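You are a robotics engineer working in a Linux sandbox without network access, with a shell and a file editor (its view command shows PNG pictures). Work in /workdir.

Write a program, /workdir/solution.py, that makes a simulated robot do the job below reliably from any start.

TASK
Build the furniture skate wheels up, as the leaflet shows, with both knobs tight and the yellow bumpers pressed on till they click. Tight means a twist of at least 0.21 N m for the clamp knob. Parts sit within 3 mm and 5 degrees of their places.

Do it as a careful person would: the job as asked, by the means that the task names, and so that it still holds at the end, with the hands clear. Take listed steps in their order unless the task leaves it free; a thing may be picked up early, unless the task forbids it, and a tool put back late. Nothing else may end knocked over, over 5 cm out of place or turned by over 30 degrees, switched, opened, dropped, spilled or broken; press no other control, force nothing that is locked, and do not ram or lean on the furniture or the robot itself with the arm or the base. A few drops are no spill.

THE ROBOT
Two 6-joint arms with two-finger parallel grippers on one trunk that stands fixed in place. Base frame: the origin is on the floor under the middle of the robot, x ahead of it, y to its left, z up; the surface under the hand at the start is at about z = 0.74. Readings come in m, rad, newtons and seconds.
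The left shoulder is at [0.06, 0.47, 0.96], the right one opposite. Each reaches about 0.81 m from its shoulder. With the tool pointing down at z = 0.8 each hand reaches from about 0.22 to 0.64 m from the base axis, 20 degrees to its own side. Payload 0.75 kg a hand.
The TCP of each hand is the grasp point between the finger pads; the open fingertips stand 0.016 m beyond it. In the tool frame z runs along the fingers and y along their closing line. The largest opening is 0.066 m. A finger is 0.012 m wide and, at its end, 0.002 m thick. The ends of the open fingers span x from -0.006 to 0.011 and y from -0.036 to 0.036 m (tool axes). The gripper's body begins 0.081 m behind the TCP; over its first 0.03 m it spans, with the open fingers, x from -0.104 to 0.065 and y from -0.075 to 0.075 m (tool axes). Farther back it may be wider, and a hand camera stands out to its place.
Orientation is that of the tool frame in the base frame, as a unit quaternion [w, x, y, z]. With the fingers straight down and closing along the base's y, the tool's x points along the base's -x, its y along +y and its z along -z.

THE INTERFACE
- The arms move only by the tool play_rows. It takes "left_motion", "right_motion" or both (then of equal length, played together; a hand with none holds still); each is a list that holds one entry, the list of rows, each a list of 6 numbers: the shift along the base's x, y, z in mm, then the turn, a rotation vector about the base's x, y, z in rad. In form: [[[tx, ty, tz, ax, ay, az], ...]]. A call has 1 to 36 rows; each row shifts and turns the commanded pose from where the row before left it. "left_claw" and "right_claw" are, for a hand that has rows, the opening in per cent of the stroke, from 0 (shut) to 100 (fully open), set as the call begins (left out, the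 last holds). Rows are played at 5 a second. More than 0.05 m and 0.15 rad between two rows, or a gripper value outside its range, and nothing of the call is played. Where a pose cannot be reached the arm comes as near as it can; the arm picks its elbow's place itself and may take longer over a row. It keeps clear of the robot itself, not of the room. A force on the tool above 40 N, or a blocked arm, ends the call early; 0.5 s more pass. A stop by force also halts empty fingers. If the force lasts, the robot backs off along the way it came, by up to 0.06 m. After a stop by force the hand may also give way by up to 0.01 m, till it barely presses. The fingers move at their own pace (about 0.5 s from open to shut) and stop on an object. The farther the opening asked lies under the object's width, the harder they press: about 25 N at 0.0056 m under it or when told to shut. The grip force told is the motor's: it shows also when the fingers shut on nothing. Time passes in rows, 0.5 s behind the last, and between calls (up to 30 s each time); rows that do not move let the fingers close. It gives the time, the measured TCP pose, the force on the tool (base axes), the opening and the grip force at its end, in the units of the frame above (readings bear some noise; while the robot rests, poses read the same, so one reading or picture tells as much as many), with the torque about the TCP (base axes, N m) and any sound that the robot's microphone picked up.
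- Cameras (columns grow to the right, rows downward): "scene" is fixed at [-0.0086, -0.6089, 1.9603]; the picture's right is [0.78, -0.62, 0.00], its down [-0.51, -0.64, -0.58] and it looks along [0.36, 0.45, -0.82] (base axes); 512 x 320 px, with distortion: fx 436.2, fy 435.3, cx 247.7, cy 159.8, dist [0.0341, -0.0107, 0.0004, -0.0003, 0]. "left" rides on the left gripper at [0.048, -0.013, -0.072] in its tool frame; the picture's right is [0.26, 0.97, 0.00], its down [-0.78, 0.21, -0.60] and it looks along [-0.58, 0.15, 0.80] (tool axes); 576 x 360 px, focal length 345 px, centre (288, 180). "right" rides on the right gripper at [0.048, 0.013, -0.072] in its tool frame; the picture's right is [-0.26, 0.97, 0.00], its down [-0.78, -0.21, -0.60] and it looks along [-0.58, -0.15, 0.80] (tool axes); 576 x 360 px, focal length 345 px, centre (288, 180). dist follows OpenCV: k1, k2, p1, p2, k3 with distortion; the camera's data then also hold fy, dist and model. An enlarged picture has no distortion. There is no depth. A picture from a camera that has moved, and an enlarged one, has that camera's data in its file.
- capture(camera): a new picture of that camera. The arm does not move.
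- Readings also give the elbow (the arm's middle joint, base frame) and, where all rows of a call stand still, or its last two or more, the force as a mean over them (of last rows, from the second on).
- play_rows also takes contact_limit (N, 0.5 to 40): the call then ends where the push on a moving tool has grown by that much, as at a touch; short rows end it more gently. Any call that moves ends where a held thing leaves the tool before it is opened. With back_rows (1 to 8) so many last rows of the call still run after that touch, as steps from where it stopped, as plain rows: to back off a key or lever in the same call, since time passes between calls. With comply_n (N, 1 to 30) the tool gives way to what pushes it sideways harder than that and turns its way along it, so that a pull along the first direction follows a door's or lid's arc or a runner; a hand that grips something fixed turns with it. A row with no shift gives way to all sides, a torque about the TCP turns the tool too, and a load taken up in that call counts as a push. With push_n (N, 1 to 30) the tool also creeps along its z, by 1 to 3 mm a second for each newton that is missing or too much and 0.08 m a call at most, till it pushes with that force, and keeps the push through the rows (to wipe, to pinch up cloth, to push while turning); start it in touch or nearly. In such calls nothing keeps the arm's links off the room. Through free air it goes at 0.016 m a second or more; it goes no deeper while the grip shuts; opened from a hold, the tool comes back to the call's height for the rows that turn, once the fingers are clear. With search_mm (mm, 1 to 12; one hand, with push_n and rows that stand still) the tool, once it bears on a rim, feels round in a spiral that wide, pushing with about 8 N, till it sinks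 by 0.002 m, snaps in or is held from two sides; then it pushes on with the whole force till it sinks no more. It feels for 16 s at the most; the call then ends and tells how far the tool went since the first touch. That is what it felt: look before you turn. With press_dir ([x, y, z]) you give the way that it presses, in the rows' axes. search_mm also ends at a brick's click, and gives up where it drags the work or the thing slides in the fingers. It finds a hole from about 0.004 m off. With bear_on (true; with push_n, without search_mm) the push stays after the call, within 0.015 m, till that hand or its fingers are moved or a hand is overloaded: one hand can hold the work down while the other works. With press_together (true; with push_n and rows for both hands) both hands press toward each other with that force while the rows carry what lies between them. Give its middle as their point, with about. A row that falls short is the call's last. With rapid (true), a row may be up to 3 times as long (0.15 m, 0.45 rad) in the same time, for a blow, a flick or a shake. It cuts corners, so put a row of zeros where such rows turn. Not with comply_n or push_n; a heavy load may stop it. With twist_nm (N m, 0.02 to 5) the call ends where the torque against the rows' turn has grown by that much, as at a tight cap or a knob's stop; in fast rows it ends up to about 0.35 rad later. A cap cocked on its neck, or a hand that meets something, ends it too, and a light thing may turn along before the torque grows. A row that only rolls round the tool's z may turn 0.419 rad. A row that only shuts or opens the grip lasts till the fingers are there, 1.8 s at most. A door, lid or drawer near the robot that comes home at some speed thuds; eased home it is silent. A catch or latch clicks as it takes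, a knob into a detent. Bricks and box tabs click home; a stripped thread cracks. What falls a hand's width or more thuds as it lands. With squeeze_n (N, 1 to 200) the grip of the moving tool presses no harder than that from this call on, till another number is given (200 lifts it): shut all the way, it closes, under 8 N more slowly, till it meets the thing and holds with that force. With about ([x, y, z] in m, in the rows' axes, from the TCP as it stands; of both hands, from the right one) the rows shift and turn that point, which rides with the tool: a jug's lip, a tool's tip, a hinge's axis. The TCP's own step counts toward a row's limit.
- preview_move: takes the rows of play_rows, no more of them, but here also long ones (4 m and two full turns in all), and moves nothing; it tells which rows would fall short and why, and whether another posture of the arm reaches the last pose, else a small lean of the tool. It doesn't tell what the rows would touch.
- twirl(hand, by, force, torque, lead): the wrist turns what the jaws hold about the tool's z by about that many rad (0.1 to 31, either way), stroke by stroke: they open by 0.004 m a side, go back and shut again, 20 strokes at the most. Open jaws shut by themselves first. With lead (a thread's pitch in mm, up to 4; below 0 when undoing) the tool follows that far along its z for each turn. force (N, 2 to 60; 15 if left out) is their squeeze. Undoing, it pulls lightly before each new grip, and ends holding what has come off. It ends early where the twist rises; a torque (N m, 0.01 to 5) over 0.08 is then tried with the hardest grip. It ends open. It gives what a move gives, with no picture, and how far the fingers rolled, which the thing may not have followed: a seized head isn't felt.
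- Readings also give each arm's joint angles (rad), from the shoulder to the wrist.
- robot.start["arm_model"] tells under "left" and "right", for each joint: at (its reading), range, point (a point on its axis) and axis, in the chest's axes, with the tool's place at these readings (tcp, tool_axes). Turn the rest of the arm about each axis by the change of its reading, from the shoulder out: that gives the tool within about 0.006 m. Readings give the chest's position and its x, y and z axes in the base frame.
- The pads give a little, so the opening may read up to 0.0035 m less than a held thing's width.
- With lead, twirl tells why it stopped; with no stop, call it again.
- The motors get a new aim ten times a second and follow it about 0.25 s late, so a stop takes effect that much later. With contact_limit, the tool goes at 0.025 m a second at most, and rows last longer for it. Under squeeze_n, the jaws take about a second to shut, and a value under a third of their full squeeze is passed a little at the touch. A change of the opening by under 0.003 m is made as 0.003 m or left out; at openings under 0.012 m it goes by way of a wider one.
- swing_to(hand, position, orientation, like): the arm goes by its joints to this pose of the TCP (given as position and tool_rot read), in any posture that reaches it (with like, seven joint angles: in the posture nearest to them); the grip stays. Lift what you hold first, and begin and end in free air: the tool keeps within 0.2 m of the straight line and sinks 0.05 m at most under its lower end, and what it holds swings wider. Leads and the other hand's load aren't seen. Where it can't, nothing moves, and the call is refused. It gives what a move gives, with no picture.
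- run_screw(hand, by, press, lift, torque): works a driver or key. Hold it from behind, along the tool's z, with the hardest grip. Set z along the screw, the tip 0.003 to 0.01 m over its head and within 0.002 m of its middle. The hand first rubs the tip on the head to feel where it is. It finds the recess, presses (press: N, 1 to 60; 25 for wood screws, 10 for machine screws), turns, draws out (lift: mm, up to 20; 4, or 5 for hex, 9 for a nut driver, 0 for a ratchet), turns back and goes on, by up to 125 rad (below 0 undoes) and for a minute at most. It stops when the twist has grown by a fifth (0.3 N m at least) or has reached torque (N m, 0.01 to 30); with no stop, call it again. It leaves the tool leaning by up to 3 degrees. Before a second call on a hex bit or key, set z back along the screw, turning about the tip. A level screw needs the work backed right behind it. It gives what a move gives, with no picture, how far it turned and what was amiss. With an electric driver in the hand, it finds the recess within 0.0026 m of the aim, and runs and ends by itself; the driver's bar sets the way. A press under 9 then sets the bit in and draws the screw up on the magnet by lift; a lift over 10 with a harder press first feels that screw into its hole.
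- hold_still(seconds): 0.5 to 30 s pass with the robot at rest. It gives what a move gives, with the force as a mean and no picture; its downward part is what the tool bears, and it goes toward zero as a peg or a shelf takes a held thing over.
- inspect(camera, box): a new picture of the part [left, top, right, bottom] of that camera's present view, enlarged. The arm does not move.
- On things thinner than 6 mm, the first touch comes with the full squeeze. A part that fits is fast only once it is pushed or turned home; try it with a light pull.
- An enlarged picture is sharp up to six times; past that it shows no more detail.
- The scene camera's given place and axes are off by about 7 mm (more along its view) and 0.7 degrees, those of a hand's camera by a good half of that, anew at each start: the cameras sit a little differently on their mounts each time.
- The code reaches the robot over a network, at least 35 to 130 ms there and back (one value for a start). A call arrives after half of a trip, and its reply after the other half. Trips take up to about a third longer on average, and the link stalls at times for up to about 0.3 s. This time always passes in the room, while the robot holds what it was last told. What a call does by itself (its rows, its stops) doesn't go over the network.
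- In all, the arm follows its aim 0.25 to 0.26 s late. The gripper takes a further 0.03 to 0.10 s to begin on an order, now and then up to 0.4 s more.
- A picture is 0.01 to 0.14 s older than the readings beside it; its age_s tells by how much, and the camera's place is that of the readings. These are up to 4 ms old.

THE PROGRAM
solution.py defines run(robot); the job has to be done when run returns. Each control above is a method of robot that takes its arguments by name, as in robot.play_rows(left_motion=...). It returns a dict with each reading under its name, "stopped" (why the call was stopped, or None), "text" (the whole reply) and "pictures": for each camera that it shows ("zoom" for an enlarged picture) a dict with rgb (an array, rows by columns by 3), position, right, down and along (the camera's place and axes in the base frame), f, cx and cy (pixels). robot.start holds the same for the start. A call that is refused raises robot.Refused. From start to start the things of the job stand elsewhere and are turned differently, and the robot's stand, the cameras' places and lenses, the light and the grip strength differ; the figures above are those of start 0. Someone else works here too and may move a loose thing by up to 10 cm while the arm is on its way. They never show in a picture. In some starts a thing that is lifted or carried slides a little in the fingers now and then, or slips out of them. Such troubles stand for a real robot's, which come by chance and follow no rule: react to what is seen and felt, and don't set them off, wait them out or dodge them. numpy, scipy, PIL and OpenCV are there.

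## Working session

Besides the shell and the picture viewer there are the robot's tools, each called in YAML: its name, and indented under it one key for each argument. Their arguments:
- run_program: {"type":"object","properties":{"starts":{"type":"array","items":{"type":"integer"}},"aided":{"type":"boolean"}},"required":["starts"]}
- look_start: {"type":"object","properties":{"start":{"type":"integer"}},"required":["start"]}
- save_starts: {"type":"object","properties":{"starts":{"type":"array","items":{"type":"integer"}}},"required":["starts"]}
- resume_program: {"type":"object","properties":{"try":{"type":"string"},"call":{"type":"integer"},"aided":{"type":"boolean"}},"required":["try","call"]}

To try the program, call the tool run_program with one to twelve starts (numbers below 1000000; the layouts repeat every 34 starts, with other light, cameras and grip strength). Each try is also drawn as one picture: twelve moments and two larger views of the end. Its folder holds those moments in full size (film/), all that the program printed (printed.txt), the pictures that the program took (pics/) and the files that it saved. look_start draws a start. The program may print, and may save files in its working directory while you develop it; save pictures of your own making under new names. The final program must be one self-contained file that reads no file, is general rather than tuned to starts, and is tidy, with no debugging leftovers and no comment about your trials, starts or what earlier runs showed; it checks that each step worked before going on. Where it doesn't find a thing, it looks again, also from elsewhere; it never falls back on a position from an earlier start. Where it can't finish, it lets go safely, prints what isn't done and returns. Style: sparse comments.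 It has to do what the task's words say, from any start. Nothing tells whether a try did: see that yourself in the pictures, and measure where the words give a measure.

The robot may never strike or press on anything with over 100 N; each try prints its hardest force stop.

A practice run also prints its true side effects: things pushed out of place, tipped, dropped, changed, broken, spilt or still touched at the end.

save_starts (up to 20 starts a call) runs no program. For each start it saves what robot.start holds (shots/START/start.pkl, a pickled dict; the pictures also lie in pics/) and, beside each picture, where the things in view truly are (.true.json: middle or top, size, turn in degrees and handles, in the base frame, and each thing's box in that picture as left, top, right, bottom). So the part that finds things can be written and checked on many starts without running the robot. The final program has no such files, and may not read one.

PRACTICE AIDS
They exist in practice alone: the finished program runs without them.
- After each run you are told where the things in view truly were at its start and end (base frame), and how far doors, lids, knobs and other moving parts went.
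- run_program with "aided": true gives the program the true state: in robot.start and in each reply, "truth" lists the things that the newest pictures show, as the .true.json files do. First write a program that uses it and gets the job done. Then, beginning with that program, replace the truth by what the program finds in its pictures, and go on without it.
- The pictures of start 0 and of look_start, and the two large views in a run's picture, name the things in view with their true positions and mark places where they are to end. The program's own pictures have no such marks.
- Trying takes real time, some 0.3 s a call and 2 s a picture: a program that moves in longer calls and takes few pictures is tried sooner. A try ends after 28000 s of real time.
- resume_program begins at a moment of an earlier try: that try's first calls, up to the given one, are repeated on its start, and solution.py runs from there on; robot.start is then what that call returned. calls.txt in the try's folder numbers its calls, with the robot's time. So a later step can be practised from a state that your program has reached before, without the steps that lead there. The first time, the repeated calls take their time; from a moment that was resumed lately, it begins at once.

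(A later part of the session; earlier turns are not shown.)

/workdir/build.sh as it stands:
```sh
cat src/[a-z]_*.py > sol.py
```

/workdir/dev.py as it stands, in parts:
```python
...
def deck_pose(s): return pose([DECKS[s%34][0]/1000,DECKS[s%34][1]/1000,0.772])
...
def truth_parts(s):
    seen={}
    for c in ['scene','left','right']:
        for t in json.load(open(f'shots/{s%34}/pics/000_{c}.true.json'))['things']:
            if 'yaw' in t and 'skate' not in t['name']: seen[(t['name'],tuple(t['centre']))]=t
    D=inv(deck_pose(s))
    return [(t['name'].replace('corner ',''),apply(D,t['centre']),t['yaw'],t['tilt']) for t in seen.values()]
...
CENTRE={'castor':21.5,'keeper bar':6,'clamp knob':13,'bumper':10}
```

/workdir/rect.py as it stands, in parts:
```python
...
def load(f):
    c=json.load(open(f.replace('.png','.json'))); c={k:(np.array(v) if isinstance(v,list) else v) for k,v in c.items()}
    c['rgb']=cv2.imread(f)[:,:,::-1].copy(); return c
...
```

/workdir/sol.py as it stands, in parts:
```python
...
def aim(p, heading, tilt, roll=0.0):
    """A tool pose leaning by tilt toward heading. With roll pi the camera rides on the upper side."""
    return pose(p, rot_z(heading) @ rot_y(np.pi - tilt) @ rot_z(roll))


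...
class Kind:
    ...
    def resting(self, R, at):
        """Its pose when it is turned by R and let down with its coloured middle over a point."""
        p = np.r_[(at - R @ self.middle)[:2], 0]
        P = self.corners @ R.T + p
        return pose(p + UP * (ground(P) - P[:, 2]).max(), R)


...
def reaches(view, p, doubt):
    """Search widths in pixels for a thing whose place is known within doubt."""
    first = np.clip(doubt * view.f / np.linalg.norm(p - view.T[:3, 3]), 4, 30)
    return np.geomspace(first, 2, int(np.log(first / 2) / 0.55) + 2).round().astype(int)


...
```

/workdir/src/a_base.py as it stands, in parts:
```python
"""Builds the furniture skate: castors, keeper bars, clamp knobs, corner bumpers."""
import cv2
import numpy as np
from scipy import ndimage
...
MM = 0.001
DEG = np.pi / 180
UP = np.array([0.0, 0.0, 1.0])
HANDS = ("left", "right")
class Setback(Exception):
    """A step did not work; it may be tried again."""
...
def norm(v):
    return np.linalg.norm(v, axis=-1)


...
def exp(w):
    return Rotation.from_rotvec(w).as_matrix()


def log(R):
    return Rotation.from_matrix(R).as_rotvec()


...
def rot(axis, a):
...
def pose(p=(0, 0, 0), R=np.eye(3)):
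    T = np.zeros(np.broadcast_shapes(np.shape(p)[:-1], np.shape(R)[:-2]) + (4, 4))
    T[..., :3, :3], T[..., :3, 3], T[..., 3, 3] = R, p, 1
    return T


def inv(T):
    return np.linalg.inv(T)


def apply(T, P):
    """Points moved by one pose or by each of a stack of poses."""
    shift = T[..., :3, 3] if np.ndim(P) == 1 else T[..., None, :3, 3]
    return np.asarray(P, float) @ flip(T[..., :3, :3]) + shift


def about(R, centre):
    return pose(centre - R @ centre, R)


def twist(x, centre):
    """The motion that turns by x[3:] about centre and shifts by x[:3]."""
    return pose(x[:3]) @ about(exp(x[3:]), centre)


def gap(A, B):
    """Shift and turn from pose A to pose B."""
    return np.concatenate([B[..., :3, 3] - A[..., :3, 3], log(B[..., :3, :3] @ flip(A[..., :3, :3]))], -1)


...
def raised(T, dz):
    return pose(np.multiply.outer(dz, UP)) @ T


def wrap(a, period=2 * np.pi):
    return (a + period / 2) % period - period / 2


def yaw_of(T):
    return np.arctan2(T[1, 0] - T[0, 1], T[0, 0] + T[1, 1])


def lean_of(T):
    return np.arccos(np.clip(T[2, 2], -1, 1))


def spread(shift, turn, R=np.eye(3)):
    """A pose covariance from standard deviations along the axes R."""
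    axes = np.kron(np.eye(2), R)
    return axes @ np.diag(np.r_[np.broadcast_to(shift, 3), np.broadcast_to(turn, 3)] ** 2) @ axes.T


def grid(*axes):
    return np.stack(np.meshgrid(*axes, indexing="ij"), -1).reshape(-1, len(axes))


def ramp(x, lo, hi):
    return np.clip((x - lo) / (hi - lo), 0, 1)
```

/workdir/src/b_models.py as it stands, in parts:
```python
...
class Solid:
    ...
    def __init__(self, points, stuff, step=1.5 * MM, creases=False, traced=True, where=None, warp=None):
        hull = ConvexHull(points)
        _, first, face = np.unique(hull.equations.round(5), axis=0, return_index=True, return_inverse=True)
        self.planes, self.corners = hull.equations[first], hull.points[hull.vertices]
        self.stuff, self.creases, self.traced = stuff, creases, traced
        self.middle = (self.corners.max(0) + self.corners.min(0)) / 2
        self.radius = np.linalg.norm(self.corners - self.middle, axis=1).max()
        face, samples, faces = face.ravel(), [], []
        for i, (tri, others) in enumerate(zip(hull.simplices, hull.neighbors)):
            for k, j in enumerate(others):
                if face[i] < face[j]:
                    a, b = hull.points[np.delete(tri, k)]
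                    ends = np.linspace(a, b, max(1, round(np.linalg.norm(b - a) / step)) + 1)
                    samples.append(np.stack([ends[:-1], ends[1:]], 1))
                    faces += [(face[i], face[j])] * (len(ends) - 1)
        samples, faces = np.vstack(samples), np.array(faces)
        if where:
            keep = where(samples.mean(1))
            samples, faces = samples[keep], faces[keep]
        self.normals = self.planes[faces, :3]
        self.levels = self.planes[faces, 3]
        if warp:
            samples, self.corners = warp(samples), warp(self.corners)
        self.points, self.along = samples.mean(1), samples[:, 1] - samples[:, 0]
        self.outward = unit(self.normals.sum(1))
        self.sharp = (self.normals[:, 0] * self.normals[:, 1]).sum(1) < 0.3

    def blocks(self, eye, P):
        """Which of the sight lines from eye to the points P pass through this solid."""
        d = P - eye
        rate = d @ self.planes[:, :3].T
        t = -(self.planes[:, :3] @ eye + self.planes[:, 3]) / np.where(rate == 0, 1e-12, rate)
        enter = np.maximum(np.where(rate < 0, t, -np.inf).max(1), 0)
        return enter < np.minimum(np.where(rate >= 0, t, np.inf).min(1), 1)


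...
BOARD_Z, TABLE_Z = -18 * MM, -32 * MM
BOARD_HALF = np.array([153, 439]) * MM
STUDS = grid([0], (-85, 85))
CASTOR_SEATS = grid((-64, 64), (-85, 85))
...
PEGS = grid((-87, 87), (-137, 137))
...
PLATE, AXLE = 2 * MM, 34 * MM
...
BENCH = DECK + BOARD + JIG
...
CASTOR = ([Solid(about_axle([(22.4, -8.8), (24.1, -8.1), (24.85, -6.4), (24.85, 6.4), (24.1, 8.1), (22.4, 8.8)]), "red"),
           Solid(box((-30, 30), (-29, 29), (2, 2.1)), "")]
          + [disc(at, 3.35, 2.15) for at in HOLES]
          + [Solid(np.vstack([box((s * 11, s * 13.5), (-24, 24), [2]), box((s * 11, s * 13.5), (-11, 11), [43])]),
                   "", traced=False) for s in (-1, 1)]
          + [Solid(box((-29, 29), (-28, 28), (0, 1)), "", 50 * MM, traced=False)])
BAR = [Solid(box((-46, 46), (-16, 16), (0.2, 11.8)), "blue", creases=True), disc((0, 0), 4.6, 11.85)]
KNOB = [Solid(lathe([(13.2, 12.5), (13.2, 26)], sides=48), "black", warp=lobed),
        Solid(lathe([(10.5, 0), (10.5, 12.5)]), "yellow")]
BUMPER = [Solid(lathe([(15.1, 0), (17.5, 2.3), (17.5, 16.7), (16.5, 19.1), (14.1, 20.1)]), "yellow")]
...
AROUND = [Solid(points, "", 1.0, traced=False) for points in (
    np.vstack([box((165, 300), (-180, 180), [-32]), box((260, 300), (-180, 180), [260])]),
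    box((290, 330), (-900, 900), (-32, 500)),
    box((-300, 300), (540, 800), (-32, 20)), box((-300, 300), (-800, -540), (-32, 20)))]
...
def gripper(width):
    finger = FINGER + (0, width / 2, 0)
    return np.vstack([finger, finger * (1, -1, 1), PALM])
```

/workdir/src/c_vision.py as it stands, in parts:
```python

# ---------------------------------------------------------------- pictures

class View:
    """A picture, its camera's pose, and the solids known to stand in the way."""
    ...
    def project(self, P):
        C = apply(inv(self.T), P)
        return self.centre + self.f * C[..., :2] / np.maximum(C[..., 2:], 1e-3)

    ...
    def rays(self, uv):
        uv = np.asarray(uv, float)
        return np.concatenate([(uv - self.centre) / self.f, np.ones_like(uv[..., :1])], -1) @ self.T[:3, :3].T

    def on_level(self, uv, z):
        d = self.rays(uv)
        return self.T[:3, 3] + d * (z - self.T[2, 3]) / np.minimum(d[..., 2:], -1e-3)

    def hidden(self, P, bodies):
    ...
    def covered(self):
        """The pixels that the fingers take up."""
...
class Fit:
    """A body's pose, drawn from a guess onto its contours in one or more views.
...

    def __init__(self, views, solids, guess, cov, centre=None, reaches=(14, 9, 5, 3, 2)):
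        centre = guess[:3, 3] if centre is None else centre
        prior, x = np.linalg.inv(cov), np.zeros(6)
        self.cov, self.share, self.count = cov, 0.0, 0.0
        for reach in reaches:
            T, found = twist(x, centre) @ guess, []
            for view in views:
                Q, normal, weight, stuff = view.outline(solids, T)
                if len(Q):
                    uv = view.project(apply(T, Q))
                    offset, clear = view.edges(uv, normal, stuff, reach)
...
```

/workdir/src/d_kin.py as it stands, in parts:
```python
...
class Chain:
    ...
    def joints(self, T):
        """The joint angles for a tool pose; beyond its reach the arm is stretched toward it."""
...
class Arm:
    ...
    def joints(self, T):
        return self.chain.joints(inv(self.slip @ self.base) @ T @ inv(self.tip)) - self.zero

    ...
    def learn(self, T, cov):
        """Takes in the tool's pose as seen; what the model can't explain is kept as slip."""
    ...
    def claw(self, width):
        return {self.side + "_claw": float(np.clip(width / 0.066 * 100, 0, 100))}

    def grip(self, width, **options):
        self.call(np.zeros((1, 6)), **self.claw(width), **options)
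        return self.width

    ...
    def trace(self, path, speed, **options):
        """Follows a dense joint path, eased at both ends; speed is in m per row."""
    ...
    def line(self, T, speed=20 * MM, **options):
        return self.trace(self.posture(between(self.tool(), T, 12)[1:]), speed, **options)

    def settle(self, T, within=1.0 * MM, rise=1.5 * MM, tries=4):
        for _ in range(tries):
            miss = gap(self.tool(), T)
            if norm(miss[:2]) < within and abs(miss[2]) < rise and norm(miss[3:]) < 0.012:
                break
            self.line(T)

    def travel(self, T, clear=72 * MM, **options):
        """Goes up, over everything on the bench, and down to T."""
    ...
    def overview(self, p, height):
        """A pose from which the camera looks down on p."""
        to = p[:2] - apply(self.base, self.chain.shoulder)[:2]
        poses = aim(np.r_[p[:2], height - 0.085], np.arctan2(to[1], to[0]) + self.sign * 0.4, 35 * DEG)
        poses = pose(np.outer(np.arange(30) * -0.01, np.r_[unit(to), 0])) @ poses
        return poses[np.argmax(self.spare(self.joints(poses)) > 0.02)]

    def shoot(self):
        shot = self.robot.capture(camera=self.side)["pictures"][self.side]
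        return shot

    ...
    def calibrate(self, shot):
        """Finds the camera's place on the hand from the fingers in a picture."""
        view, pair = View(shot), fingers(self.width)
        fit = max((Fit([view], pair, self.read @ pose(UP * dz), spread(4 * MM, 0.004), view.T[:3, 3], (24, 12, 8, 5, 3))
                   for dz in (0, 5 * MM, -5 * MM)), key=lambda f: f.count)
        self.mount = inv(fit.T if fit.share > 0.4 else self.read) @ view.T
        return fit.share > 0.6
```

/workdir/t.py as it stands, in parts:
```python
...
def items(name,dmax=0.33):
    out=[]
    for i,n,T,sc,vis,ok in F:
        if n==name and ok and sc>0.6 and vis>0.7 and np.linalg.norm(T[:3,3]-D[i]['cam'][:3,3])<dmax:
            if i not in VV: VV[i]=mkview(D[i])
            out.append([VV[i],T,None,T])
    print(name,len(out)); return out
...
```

```bash
cd /workdir; cat > src/e_find.py <<'EOF'


# ---------------------------------------------------------------- parts

class Kind:
    """A sort of part: its shape, how it can lie, how it can be held, and where it goes.

    grasps[hold, way] is the tool's pose in the part's frame. The ways of one hold
    differ only by a turn that the part's symmetry or its axle allows."""

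    def __init__(self, name, solids, period, area, leans, falls, width, grasps, seats, level, guide):
        self.name, self.solids, self.period, self.area = name, solids, period, np.array(area) * MM ** 2
        self.colour, self.middle = solids[0].stuff, solids[0].middle
        self.corners = np.vstack([s.corners for s in solids])
        self.leans = [a * DEG for a in leans]
        self.falls = [exp(np.array(w) * DEG) for w in falls]
        self.width, self.grasps = width * MM, grasps
        self.opening, self.parting = min(self.width + 18 * MM, 66 * MM), self.width + 9 * MM
        self.seats = [pose(np.r_[at, level] * MM) for at in seats]
        self.guide = (guide - level) * MM

    def resting(self, R, at):
        """Its pose when it is turned by R and let down with its coloured middle over a point."""
        p = np.r_[(at - R @ self.middle)[:2], 0]
        P = self.corners @ R.T + p
        return pose(p + UP * (ground(P) - P[:, 2]).max(), R)

    def like(self, T, other):
        """The same pose of the part, turned by its symmetry to be nearest to another."""
        yaw = yaw_of(inv(T) @ other)
        return T @ pose(R=rot(2, yaw - wrap(yaw, np.pi) if self.period == np.pi else yaw))


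def ground(P):
    x, y = abs(P[..., 0]), abs(P[..., 1])
    return np.where((x < 0.1) & (y < 0.15), 0, np.where((x < BOARD_HALF[0]) & (y < BOARD_HALF[1]), BOARD_Z, TABLE_Z))


def grasps(height, depth, tilts, yaws, swings=(0,), shifts=(0,)):
    """Tool poses that bring the pads, depth behind the fingertips, to both sides of a point."""
    centre, pad = UP * height * MM, pose(np.array([-2.5, 0, depth - 16]) * MM)
    holds = np.array([aim(centre + (x * MM, 0, 0), 0, t * DEG) @ pad for t, x in grid(tilts, shifts)])
    ways = np.array([about(rot(0, s * DEG) @ rot(2, a * DEG), centre) for a, s in grid(yaws, swings)])
    return ways @ holds[:, None]


TILTS, ALL_ROUND = np.arange(-60, 66, 5), np.arange(-180, 180, 5)
CASTORS = Kind("castor", CASTOR, np.pi, (300, 2600), [18], [], 50,
               grasps(34, 10, TILTS, (0, 180), (-40, -20, 0, 20, 40)), CASTOR_SEATS, 0, 8)
BARS = Kind("keeper bar", BAR, np.pi, (900, 4500), [19], [], 32,
            grasps(8, 4, TILTS, (0, 180), shifts=(-12, 0, 12)), STUDS, 2, 29)
KNOBS = Kind("clamp knob", KNOB, np.pi / 3, (250, 1500), [], [(0, 92, 0)], 31,
             grasps(20, 6, ALL_ROUND, np.arange(0, 360, 15)), STUDS, 14, 29)
BUMPERS = Kind("bumper", BUMPER, 0, (450, 1700), [33], [(0, 90, 0)], 35,
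               grasps(11, 5.5, ALL_ROUND, np.arange(0, 360, 15)), PEGS, 0, 12.5)
KINDS = (CASTORS, BARS, KNOBS, BUMPERS)


class Part:
    def __init__(self, kind, T):
        self.kind, self.T, self.seat = kind, T, None

    @property
    def middle(self):
        return apply(self.T, self.kind.middle)


# ---------------------------------------------------------------- finding things

def reaches(view, p, doubt):
    """Search widths in pixels for a thing whose place is known within doubt."""
    first = np.clip(doubt * view.f / norm(p - view.T[:3, 3]), 4, 30)
    return np.geomspace(first, 2, int(np.log(first / 2) / 0.55) + 2).round().astype(int)


def hull(uv):
    """The convex outline of picture points, and its middle."""
    outline = cv2.convexHull(np.asarray(uv, np.float32))
    m = cv2.moments(outline)
    return outline, np.array([m["m10"], m["m01"]]) / max(m["m00"], 1e-6)


def patches(view, kind):
    """The outlines of the patches that have the kind's colour and about its size, and their places."""
    mask = (view.maps[kind.colour] > 0.5) & ~view.covered()
    mask = cv2.morphologyEx(mask.astype(np.uint8), cv2.MORPH_OPEN, np.ones((5, 5), np.uint8))
    for contour in cv2.findContours(mask, cv2.RETR_EXTERNAL, cv2.CHAIN_APPROX_SIMPLE)[0]:
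        outline, uv = hull(contour)
        p = view.on_level(uv, BOARD_Z + kind.middle[2])
        area = cv2.contourArea(outline) * ((p - view.T[:3, 3]) @ view.T[:3, 2] / view.f) ** 2 / norm(view.rays(uv))
        if kind.area[0] < area < kind.area[1] and -0.32 < p[0] < 0.23 and abs(p[1]) < 0.56:
            yield outline, p


def lying_guesses(view, kind, outline, p):
    """Poses in which a part may lie there: how well each covers the patch, and the doubt about its tilt."""
    yaws = [rot(2, a) for a in np.arange(0, kind.period, 15 * DEG)] or [np.eye(3)]
    turns = [(R, 2 * DEG) for R in yaws]
    for k in (0, 1):
        if abs(abs(p[k]) - BOARD_HALF[k]) < 0.04:
            axis = np.cross(UP, np.eye(3)[k] * np.sign(p[k]))
            turns += [(exp(axis * lean) @ R, 8 * DEG) for lean in kind.leans for R in yaws]
    turns += [(rot(2, a) @ R, 5 * DEG) for R in kind.falls for a in np.arange(12) * 30 * DEG]
    target = hull(outline)[1]
    for R, doubt in turns:
        T = kind.resting(R, p)
        for _ in range(2):
            middle = apply(T, kind.middle)
            shape, uv = hull(view.project(apply(T, kind.solids[0].corners)))
            T = kind.resting(R, view.on_level(view.project(middle) + target - uv, middle[2]))
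        shared = cv2.intersectConvexConvex(shape + np.float32(target - uv), outline)[0]
        yield shared / (cv2.contourArea(shape) + cv2.contourArea(outline) - shared), T, doubt


def fit_part(view, kind, guess, cov, doubt):
    """Fits a part; shown is how much of it is in sight, score how much of that matches."""
    centre = apply(guess, kind.middle)
    fit = Fit([view], kind.solids, guess, cov, centre, reaches(view, centre, doubt))
    P = apply(fit.T, kind.solids[0].points[::3])
    fit.shown = np.mean(view.holds(view.project(P)) & ~view.hidden(P, view.screens))
    fit.score = fit.share if fit.count > 8 else 0.0
    return fit


def find(view, kind, outline, p):
    """The best fit of a loose part to a patch."""
    fits = []
    for _, T, doubt in sorted(lying_guesses(view, kind, outline, p), key=lambda g: g[2] / 2 - g[0])[:8]:
        fit = fit_part(view, kind, T, spread((8 * MM, 8 * MM, 2 * MM + doubt / 40), (doubt, doubt, 0.3)), 7 * MM)
        fit.rank = fit.score - doubt / 2
        fits.append(fit)
        if fit.rank > 0.92:
            break
    return max(fits, key=lambda f: f.rank)


def find_deck(view):
    """The deck's rough pose in the view's frame: wood with the dark mat all round it."""
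    step, top = 4 * MM, 0.772
    xs, ys = np.arange(0.15, 1.0, step), np.arange(-0.6, 0.6, step)
    uv = view.project(grid(xs, ys, [top])).reshape(len(xs), len(ys), 2).astype(np.float32)
    wood, mat = (cv2.remap(view.maps[name] * ~view.covered(), uv, None, cv2.INTER_LINEAR) for name in ("wood", "mat"))
    best = (-np.inf, None)
    for yaw in np.arange(-20, 21, 4) * DEG:
        x, y, _ = abs(grid(np.arange(-45, 46), np.arange(-60, 61), [0]) * step @ rot(2, yaw)).T.reshape(3, 91, 121)
        inside = (x < 0.1) & (y < 0.15)
        pattern = np.float32(inside) - (~inside & (x < 0.145) & (y < 0.21))
        _, score, _, (j, i) = cv2.minMaxLoc(cv2.filter2D(wood - mat, -1, pattern, borderType=cv2.BORDER_CONSTANT))
        best = max(best, (score, pose((xs[i], ys[j], top), rot(2, yaw))), key=lambda b: b[0])
    return best[1]


def room(poses, cloud, bodies):
    """For each tool pose, the least free space between the gripper and the things about it."""
    P = apply(poses, cloud)
    margin = 2 * MM + 0.05 * norm(cloud - UP * 16 * MM)
    free = P[..., 2] - ground(P) - margin + 2.2 * MM
    lo, hi = P.min((0, 1)) - 0.03, P.max((0, 1)) + 0.03
    for solids, T in bodies:
        for s in solids:
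            middle = apply(T, s.middle)
            if s.bulky and (middle + s.radius > lo).all() and (middle - s.radius < hi).all():
                near = ((P - middle) ** 2).sum(-1) < (s.radius + 0.02) ** 2
                distance = (apply(inv(T), P[near]) @ s.planes[:, :3].T + s.planes[:, 3]).max(1)
                free[near] = np.minimum(free[near], distance - np.broadcast_to(margin, near.shape)[near])
    return free.min(1)
EOF
python3 - <<'EOF'
s=open('/workdir/src/b_models.py').read()
s=s.replace('''        face, samples, faces = face.ravel(), [], []
''','''        self.bulky = hull.volume > 30 * MM ** 3
        face, samples, faces = face.ravel(), [], []
''')
s=s.replace('''    def blocks(self''','''    def moved(self, T):
        other, R = copy.copy(self), T[:3, :3].T
        other.corners, other.points, other.middle = (apply(T, P) for P in (self.corners, self.points, self.middle))
        other.along, other.outward, other.normals = self.along @ R, self.outward @ R, self.normals @ R
        other.planes, other.levels = self.planes @ inv(T), self.levels - other.normals @ T[:3, 3]
        return other

    def blocks(self''')
open('/workdir/src/b_models.py','w').write(s)
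s=open('/workdir/src/a_base.py').read()
s=s.replace("import cv2\n","import copy\n\nimport cv2\n")
open('/workdir/src/a_base.py','w').write(s)
EOF
cat > src/f_job.py <<'EOF'


# ---------------------------------------------------------------- the job

BACK_OFF = pose(np.array([15, 0, -55]) * MM)
MAT_TINT = np.array([-0.01, -0.10])
SURVEY = np.array([(-90, 300), (60, 300), (-20, 420), (130, 400), (-170, 250), (110, 200), (-120, 430)]) * MM


def note(*words):
    pass


class Job:
    def __init__(self, robot):
        self.robot = robot
        self.arms = [Arm(robot, side, robot.start) for side in HANDS]
        self.parts, self.bench, self.active = [], BENCH, None

    # ---- looking

    def look(self, arm, held=None, shot=None, wide=False):
        """A new picture, with the hand's pose set right by what it shows of the bench."""
        view = arm.view(shot or arm.shoot())
        tool, doubt = arm.tool(), arm.doubt()
        hand = view.screens + ([(held.kind.solids, tool @ held.grip)] if held else [])
        loose = [(p.kind.solids, p.T) for p in self.parts if p.seat is None and p is not held]
        view.screens = hand + loose
        ahead = view.on_level(view.centre, 0)
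        lever = np.c_[np.eye(3), np.cross(np.eye(3), ahead - tool[:3, 3]).T]
        size = np.sqrt(np.trace(lever @ doubt @ lever.T))
        offsets = [(0, 0)] if size < 7 * MM and not wide else grid((0, -1, 1), (0, -1, 1)) * min(size, 15 * MM)
        fit = max((Fit([view], self.bench, np.eye(4), doubt, tool[:3, 3], reaches(view, ahead, 2.5 * size),
                       start=np.r_[d, 0, 0, 0, 0]) for d in offsets), key=lambda f: f.count)
        view.anchored = fit.share > 0.5 and fit.count > 30
        note("look", arm, view, fit)
        if view.anchored:
            view.T = inv(fit.T) @ view.T
            arm.learn(inv(fit.T) @ tool, fit.cov)
        view.cov = fit.cov if view.anchored else doubt
        view.screens = [(hand[0][0], arm.tool()), ([s for s in self.bench if s.bulky], np.eye(4))]
        return view

    def balance(self, arm, view):
        """Takes the camera's colour cast from the mat."""
        P = grid(np.arange(-140, 141, 10), np.arange(-420, 421, 10), [-17]) * MM
        uv = view.project(P)
        u, v = uv[view.holds(uv) & ~view.hidden(P, view.screens)].astype(int).T
        if len(u) > 50:
            arm.cast = np.median(view.tints[v, u], 0) - MAT_TINT

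    def scan(self, view, kinds=KINDS):
        """Brings the list of loose parts up to date; returns those that the view shows."""
        seen = []
        for kind in kinds:
            for outline, p in patches(view, kind):
                if any(q.kind is kind and q.seat is not None and norm(q.middle[:2] - p[:2]) < 0.035 for q in self.parts):
                    continue
                fit = find(view, kind, outline, p)
                note("found", kind, view, fit)
                if fit.score > (0.6 if fit.shown > 0.95 else 0.8) and fit.shown > 0.7:
                    seen.append(self.enter(kind, fit.T))
        return seen

    def enter(self, kind, T):
        new = Part(kind, T)
        for part in self.loose(kind):
            if norm(part.middle - new.middle) < 28 * MM:
                part.T = T
                return part
        self.parts.append(new)
        return new

    def loose(self, kind):
        return [p for p in self.parts if p.kind is kind and p.seat is None]

    def use(self, arm):
        if self.active not in (None, arm):
            self.park(self.active)
        self.active = arm

    def park(self, arm):
        q = np.array([-0.15 * arm.sign, -0.25, 1.9, 0, 1.35, np.clip(arm.q[5], -2.7, 2.7)])
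        arm.travel(arm.tool(q), **arm.claw(0.066))

    def begin(self):
        """Each arm finds its camera's place, the deck, and the parts on its side."""
        for arm in self.arms:
            arm.calibrate(self.robot.start["pictures"][arm.side])
            self.park(arm)
        for arm in self.arms:
            self.use(arm)
            for x, y in ((0.5, 0.17), (0.56, 0.1), (0.45, 0.25), (0.58, 0.25)):
                arm.base = np.eye(4)
                arm.travel(arm.overview(np.array([x, y * arm.sign]), 1.14))
                shot = arm.shoot()
                arm.base = inv(find_deck(arm.view(shot)))
                view = self.look(arm, shot=shot)
                if view.anchored:
                    self.balance(arm, view)
                    break
            else:
                raise Setback("the deck was not found")
            self.survey(arm)

    def survey(self, arm, kinds=KINDS, least=2):
        self.use(arm)
        for n, at in enumerate(SURVEY):
            missing = [k for k in kinds if 2 * sum(p.kind is k and p.T[1, 3] * arm.sign > 0 for p in self.parts) < len(k.seats)]
            if n >= least and not missing:
                break
            arm.travel(arm.overview(at * (1, arm.sign), 0.28))
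            self.scan(self.look(arm))

    # ---- planning

    def options(self, arm, kind, T, placing, skip=None, rise=0.03):
        """The cost and the joint angles of every grasp of a part at T."""
        poses = T @ kind.grasps
        q = arm.joints(poses)
        stages = [poses, poses @ BACK_OFF, raised(poses, rise)]
        spare = np.min([arm.spare(arm.joints(P)) for P in stages], 0)
        fine = (spare > 0) & (poses[..., 2, 2] < -0.4)
        cost = np.full(fine.shape, np.inf)
        if fine.any():
            bodies = [(self.bench + AROUND, np.eye(4)), (kind.solids, T)]
            bodies += [(p.kind.solids, p.T) for p in self.parts if p.seat is None and p is not skip]
            cloud = gripper(kind.parting if placing else kind.opening)
            free = np.minimum(room(poses[fine], cloud, bodies), room(stages[1][fine], cloud, bodies))
            sight = np.arccos(-(poses[fine][:, 2, :3] @ arm.mount[:3, 2])) / DEG
            slant = np.arcsin(abs(poses[fine][:, 2, 1])) / DEG
            lean = np.arccos(-poses[fine][:, 2, 2]) / DEG
            cost[fine] = np.where(free > 0, ramp(free, 2 * MM, 0) * 0.5 + ramp(spare[fine], 0.2, 0) ** 2
                                  + (sight / (45 if placing else 70)) ** 2 + (slant / 35) ** 2 + (lean / 60) ** 2, np.inf)
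        return cost, q

    def pair(self, kind, picks, puts):
        """The cheapest hold that serves both to pick and to put: its cost and the two grasps."""
        roll = abs(picks[1][:, :, None, 5] - puts[1][:, None, :, 5])
        cost = picks[0][:, :, None] + puts[0][:, None] + 0.2 * roll
        cost[roll > (2.6 if kind is CASTORS else 7)] = np.inf
        hold, i, j = np.unravel_index(cost.argmin(), cost.shape)
        return cost[hold, i, j], kind.grasps[hold, i], kind.grasps[hold, j]

    def spots(self, arm, part):
        """Free, flat places to set a part down for a new grasp, the handiest first."""
        P = np.vstack([grid(np.arange(-100, 101, 40), np.r_[-380:-200:40, 220:390:40], [0]),
                       grid([-215], np.arange(-360, 361, 60), [0]), grid((-50, 0, 50), [0], [0])]) * MM
        P[:, 2] = ground(P)
        shoulder = apply(arm.base, arm.chain.shoulder)
        others = [(p.middle, norm(p.kind.corners[:, :2]).max()) for p in self.parts if p is not part]
        own = norm(part.kind.corners[:, :2]).max()
        P = [p for p in P if all(norm(p[:2] - c[:2]) > own + r + 8 * MM for c, r in others)]
        for p in sorted(P, key=lambda p: abs(norm(p[:2] - shoulder[:2]) - 0.47) + 0.2 * norm(p - part.middle))[:14]:
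            heading = np.arctan2(p[1] - shoulder[1], p[0] - shoulder[0])
            for turn in (30, -30, 60, -60, 0)[:5 if part.kind.period == np.pi else 1]:
                yield pose(p, rot(2, heading + arm.sign * turn * DEG))

    def plan(self, kind, seat):
        """The next transfer toward a seat: arm, part, goal, and the grasps to pick and to put."""
        side = [p for p in self.loose(kind) if p.T[1, 3] * seat[1, 3] > 0] or self.loose(kind)
        puts = {arm: self.options(arm, kind, seat, True, rise=kind.guide + 0.012) for arm in self.arms}
        picks = {(arm, p): self.options(arm, kind, p.T, False, p) for arm in self.arms for p in side}
        plans = []
        for (arm, part), pick in picks.items():
            cost, first, last = self.pair(kind, pick, puts[arm])
            plans.append((cost, arm, part, seat, first, last))
        best = min(plans, key=lambda plan: plan[0])
        setter = min(self.arms, key=lambda arm: puts[arm][0].min())
        floor = puts[setter][0].min()
        if np.isfinite(floor) and best[0] > floor + 3.5:
            arm, part = min(picks, key=lambda key: picks[key][0].min() + (key[0] is not setter))
            for spot in self.spots(setter, part) if np.isfinite(picks[arm, part][0].min()) else ():
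                onward = self.pair(kind, self.options(setter, kind, spot, False, part), puts[setter])[0]
                if onward < floor + 2.5:
                    cost, first, last = self.pair(kind, picks[arm, part], self.options(arm, kind, spot, True, part))
                    if np.isfinite(cost):
                        best = (cost, arm, part, spot, first, last)
                        break
        note("plan", kind, seat, best)
        if not np.isfinite(best[0]):
            raise Setback("no way to reach it")
        return best[1:]

    # ---- handling

    def refit(self, view, part, shift=4 * MM, turn=6 * DEG):
        fit = fit_part(view, part.kind, part.T, spread(shift, turn), 1.5 * shift)
        note("refit", part.kind, view, fit)
        return fit

    def pick(self, arm, part, grasp):
        kind, planned = part.kind, part.T
        self.use(arm)
        arm.load = np.zeros((0, 3))
        arm.travel(planned @ grasp @ BACK_OFF, **arm.claw(kind.opening))
        view = self.look(arm)
        fit = self.refit(view, part, turn=3 * DEG)
        if fit.score > 0.65:
            part.T = fit.T
        elif part not in self.scan(view, [kind]):
            self.parts.remove(part)
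            raise Setback("it is no longer where it was")
        T = kind.like(part.T, planned)
        moved = gap(planned, T)
        if norm(moved[:3]) > 12 * MM or norm(moved[3:]) > 12 * DEG:
            raise Setback("it lies otherwise than it seemed")
        arm.line(T @ grasp @ pose(UP * -6 * MM))
        arm.line(T @ grasp)
        arm.settle(T @ grasp, 1.5 * MM)
        note("at grasp", arm, T @ grasp)
        fit = self.refit(self.look(arm), part, turn=2 * DEG)
        if fit.score > 0.6:
            part.T = fit.T
            T = kind.like(part.T, planned)
            note("at grasp, seen", arm, T @ grasp)
            arm.settle(T @ grasp, 2 * MM)
        width = arm.grip(0)
        note("width", width)
        if not kind.width - 9 * MM < width < kind.width + 3 * MM:
            arm.grip(kind.opening)
            arm.line(arm.tool() @ BACK_OFF)
            raise Setback("the fingers did not close on it")
        part.grip = inv(arm.tool()) @ part.T
        part.grip[1, 3] -= apply(part.grip, kind.middle)[1]
        arm.load = apply(part.grip, kind.corners)
        arm.line(raised(arm.tool(), 25 * MM), 12 * MM)

    def in_hand(self, arm, part):
        """Looks how the part sits in the fingers and where the hand is."""
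        kind, before = part.kind, part.grip
        if kind is CASTORS:
            part.grip = inv(arm.tool()) @ hanging(arm.tool() @ part.grip)
        view = self.look(arm, part)
        tool = arm.tool()
        guess = tool @ part.grip
        turns = (8 * DEG, 3 * DEG, 3 * DEG) if kind is CASTORS else 3 * DEG
        fit = fit_part(view, kind, guess, spread(2.5 * MM, turns, guess[:3, :3]), 4 * MM)
        note("held", kind, view, fit)
        if fit.score < 0.5:
            fit = max((fit_part(view, kind, twist(np.r_[0, 0, 0, tool[:3, 1] * a], apply(guess, kind.middle)) @ guess,
                                spread(5 * MM, 10 * DEG), 8 * MM) for a in np.array([0, -15, 15]) * DEG), key=lambda f: f.score)
            note("held", kind, view, fit)
        part.grip = inv(tool) @ fit.T if fit.score > 0.4 else before
        part.T = tool @ part.grip
        return view

    def aimed(self, part, tool, goal):
        """The tool's pose, near the given one, that brings the held part to goal."""
        T = tool @ part.grip
        return goal @ inv(part.kind.like(hanging(T) if part.kind is CASTORS else T, goal)) @ tool

    def put(self, arm, part, goal, grasp, guide):
        kind, hover = part.kind, raised(goal, guide + 7 * MM)
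        arm.travel(self.aimed(part, hover @ grasp, hover))
        arm.settle(self.aimed(part, arm.tool(), hover), 2 * MM, 3 * MM)
        for n in range(4):
            self.in_hand(arm, part)
            miss = gap(kind.like(part.T, hover), hover)
            note("hover", miss)
            if n and norm(miss[:2]) < 1.0 * MM and abs(miss[5]) < 1.2 * DEG:
                break
            hover = raised(goal, guide + 4 * MM)
            target = self.aimed(part, arm.tool(), hover)
            arm.line(target)
            arm.settle(target, 0.7 * MM, 2 * MM)
            note("settled", arm, target)
        target = self.aimed(part, arm.tool(), goal)
        arm.line(raised(target, -3 * MM), 4 * MM, touching=True)
        note("down", arm, target)
        self.in_hand(arm, part)
        note("hover", gap(kind.like(part.T, goal), goal))
        if kind is BUMPERS:
            for depth in (10, 20, 30, 40):
                arm.line(raised(target, -depth * MM), 4 * MM, touching=True)
                note("press", arm, target)
                if "click" in arm.reply["text"]:
                    break
            self.in_hand(arm, part)
            note("hover", gap(kind.like(part.T, goal), goal))
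            arm.line(target, touching=True)
        arm.grip(kind.parting)
        arm.load = np.zeros((0, 3))
        arm.line(arm.tool() @ BACK_OFF, 12 * MM)
        fit = self.refit(self.look(arm), part)
        part.T = fit.T
        note("hover", gap(kind.like(part.T, goal), goal))

    def install(self, kind, seat):
        for _ in range(5):
            try:
                if not self.loose(kind):
                    self.survey(self.arms[int(seat[1, 3] < 0)], [kind], 0)
                arm, part, goal, first, last = self.plan(kind, seat)
                self.pick(arm, part, first)
                self.put(arm, part, goal, last, kind.guide if goal is seat else 0)
                if goal is seat:
                    part.seat = seat
                    self.bench = self.bench + [s.moved(part.T) for s in kind.solids]
                    return
            except Setback as why:
                print("%s: %s" % (kind.name, why))

    def build(self):
        self.begin()
        for kind in KINDS:
            first = self.active.sign
            for seat in sorted(kind.seats, key=lambda T: (-T[1, 3] * first, -T[0, 3])):
                self.install(kind, seat)


def hanging(T):
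    """A castor's pose once it has swung level about its axle."""
    return T @ about(rot(0, np.arctan2(-T[2, 1], T[2, 2])), UP * AXLE)


def run(robot):
    Job(robot).build()
EOF
python3 - <<'EOF'
s=open('/workdir/src/c_vision.py').read()
s=s.replace("reaches=(14, 9, 5, 3, 2)):","reaches=(14, 9, 5, 3, 2), start=np.zeros(6)):").replace("np.linalg.inv(cov), np.zeros(6)","inv(cov), start")
open('/workdir/src/c_vision.py','w').write(s)
EOF
cat > trace.py <<'EOF'

# ---- dev tracing
import pickle, traceback, time as _time
np.set_printoptions(precision=1, suppress=True, linewidth=200)
_S=np.array([1000,1000,1000,1/DEG,1/DEG,1/DEG]); HOOK=[]; _R=[None]
def _f(v): return '['+' '.join('%.1f'%x for x in v)+']'
def note(what,*a):
    t='%3d %5.1f '%(len(_R[0].log)-1,_R[0].time)
    if what=='look':
        arm,view,fit=a; print(t+'look',arm.side,'share %.2f n %.0f'%(fit.share,fit.count),'x',_f(fit.x*_S),'sd',_f(np.sqrt(np.diag(fit.cov))*_S))
    elif what in('found','refit','held'):
        kind,view,fit=a
        if what!='found' or fit.score>0.45: print(t+'  '+what,kind.name,'sc %.2f n %.0f shown %.2f'%(fit.score,fit.count,fit.shown),'at',_f(fit.T[:3,3]*1000),'yaw %.0f lean %.1f'%(yaw_of(fit.T)/DEG,lean_of(fit.T)/DEG),'x',_f(fit.x*_S))
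    elif what=='plan':
        kind,seat,(cost,arm,part,goal,first,last)=a
        d=lambda T:'lean %.0f q %s'%(np.arccos(-T[2,2])/DEG,(arm.joints(T)/DEG).round().astype(int))
        print(t+'PLAN',kind.name,_f(seat[:3,3]*1000),arm.side,'cost %.1f'%cost,'from',_f(part.T[:3,3]*1000),'STAGE '+_f(goal[:3,3]*1000) if goal is not seat else '',d(part.T@first),'->',d(goal@last))
    elif len(a)==2 and isinstance(a[0],Arm):
        arm,T=a; print(t+'  '+what,'miss',_f(gap(arm.tool(),T)*_S),'F',arm.reply[arm.side+'_force'],'M',arm.reply[arm.side+'_wrist_torque'],'w %.1f'%(arm.width*1000),'play',_f(arm.play[1:3]*1000))
    elif what=='hover': print(t+'  part off',_f(a[0]*_S))
    else: print(t+'  '+what,*a)
    for h in HOOK: h(what,*a)
class Recorder:
    def __init__(s,robot): s._r=robot; s.start=robot.start; s.Refused=robot.Refused; s.log=[('start',{},s._strip(robot.start))]; s.time=robot.start.get('time',0); _R[0]=s
    def _strip(s,r): return dict(r,pictures={k:{a:b for a,b in p.items() if a!='rgb'} for k,p in r.get('pictures',{}).items()})
    def __getattr__(s,name):
        def call(**k):
            r=getattr(s._r,name)(**k); s.log.append((name,k,s._strip(r))); s.time=r.get('time',s.time)
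            odd=[l for l in r['text'].split('\n') if not l.startswith(('left_','right_','time','chest','left joints','right joints','taken')) and 'times; it' not in l]
            if odd or r['stopped']: print('%3d !'%(len(s.log)-1),r['stopped'],odd)
            return r
        return call
_run=run
def run(robot):
    rec=Recorder(robot)
    try: (globals().get('experiment') or _run)(rec)
    except Exception: traceback.print_exc(file=__import__('sys').stdout)
    finally:
        if not hasattr(robot,'replay'): pickle.dump(rec.log,open('log.pkl','wb'))
        print('\n'*40+'calls %d time %.0f cpu %.0f'%(len(rec.log),rec.time,_time.process_time()))
EOF
cat > fake.py <<'EOF'
"""A kinematic stand-in with a crude renderer-free world: checks planning only."""
from dev import *
def world(s):
    d=pickle.load(open(f'shots/{s}/start.pkl','rb'))
    class R: start=d
    job=Job(R)
    for a in job.arms: a.base=inv(deck_pose(s)); a.mount=inv(a.read)@View(d['pictures'][a.side]).T
    for n,c,yaw,tilt in truth_parts(s):
        k=[k for k in KINDS if k.name==n][0]; R_=rot(2,(yaw+90)*DEG)
        if tilt>60: R_=rot(1,-np.pi/2) if k is BUMPERS else rot(0,np.pi/2*-np.sign(c[1]))
        elif tilt>6:
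            j=0 if abs(abs(c[0])-.153)<abs(abs(c[1])-.439) else 1
            R_=exp(np.cross(UP,np.eye(3)[j]*np.sign(c[j]))*tilt*DEG)@R_
        T=pose(c,R_)@pose(-UP*CENTRE[n]*MM); job.parts.append(Part(k,k.resting(R_,apply(T,k.middle))))
    return job
if __name__=='__main__':
    import sys,time
    for s in map(int,sys.argv[1:]):
        job=world(s); out=[]; t=time.time()
        for kind in KINDS:
            for seat in sorted(kind.seats,key=lambda T:(-T[1,3],-T[0,3])):
                o=kind.name[0] if kind is not KNOBS else 'K'
                for _ in range(3):
                    try: arm,part,goal,first,last=job.plan(kind,seat)
                    except Setback as e: o+='XXX'; break
                    except ValueError: o+='none'; break
                    sg=lambda T:np.arccos(-T[2,2])/DEG*np.sign(T[2,0])
                    o+='%s%s%.0f/%.0f'%('' if arm.sign*seat[1,3]>0 else '!','' if goal is seat else '*',sg(part.T@first),sg(goal@last)); part.T=goal
                    if goal is seat: part.seat=seat; job.bench=job.bench+[x.moved(goal) for x in kind.solids]; break
                    o+='>'
                out.append(o)
        print(s,' '.join(out),'%.0fs'%(time.time()-t))
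EOF
sh build.sh; python3 fake.py 0 3 4 23
```

```text
0 c35/35 c20/20 c25/25 cXXX k*5/5>15/15 k5/5 K20/20 K20/20 b30/30 b15/15 b20/20 b15/15 28s
3 c35/35 c28/20 c40/44 c28/20 kXXX k28/30 K30/30 K30/30 b35/35 b15/15 b40/40 b15/15 15s
4 c35/40 c20/20 c20/20 c28/20 kXXX kXXX K25/25 K20/20 b35/35 b15/15 b20/20 b-47/45 19s
23 c*10/10>!30/36 c35/35 c20/20 c20/20 k*5/5>!20/20 k0/0 K40/40 K20/20 b40/40 b15/15 b15/15 b33/-60 47s
```

```bash
cd /workdir && ls && wc -l src/*.py && cat build.sh
```

```text
build.sh
dev.py
exlib.py
exp.py
fake.py
kin.py
kin_test.py
lib0.py
load.txt
montage.py
pics
rect.py
runs
shots
sol.py
solution.py
src
start0
t.py
trace.py
truths.py
v
  116 src/a_base.py
  156 src/b_models.py
  151 src/c_vision.py
  220 src/d_kin.py
  166 src/e_find.py
  318 src/f_job.py
 1127 total
cat src/[a-z]_*.py > sol.py
```

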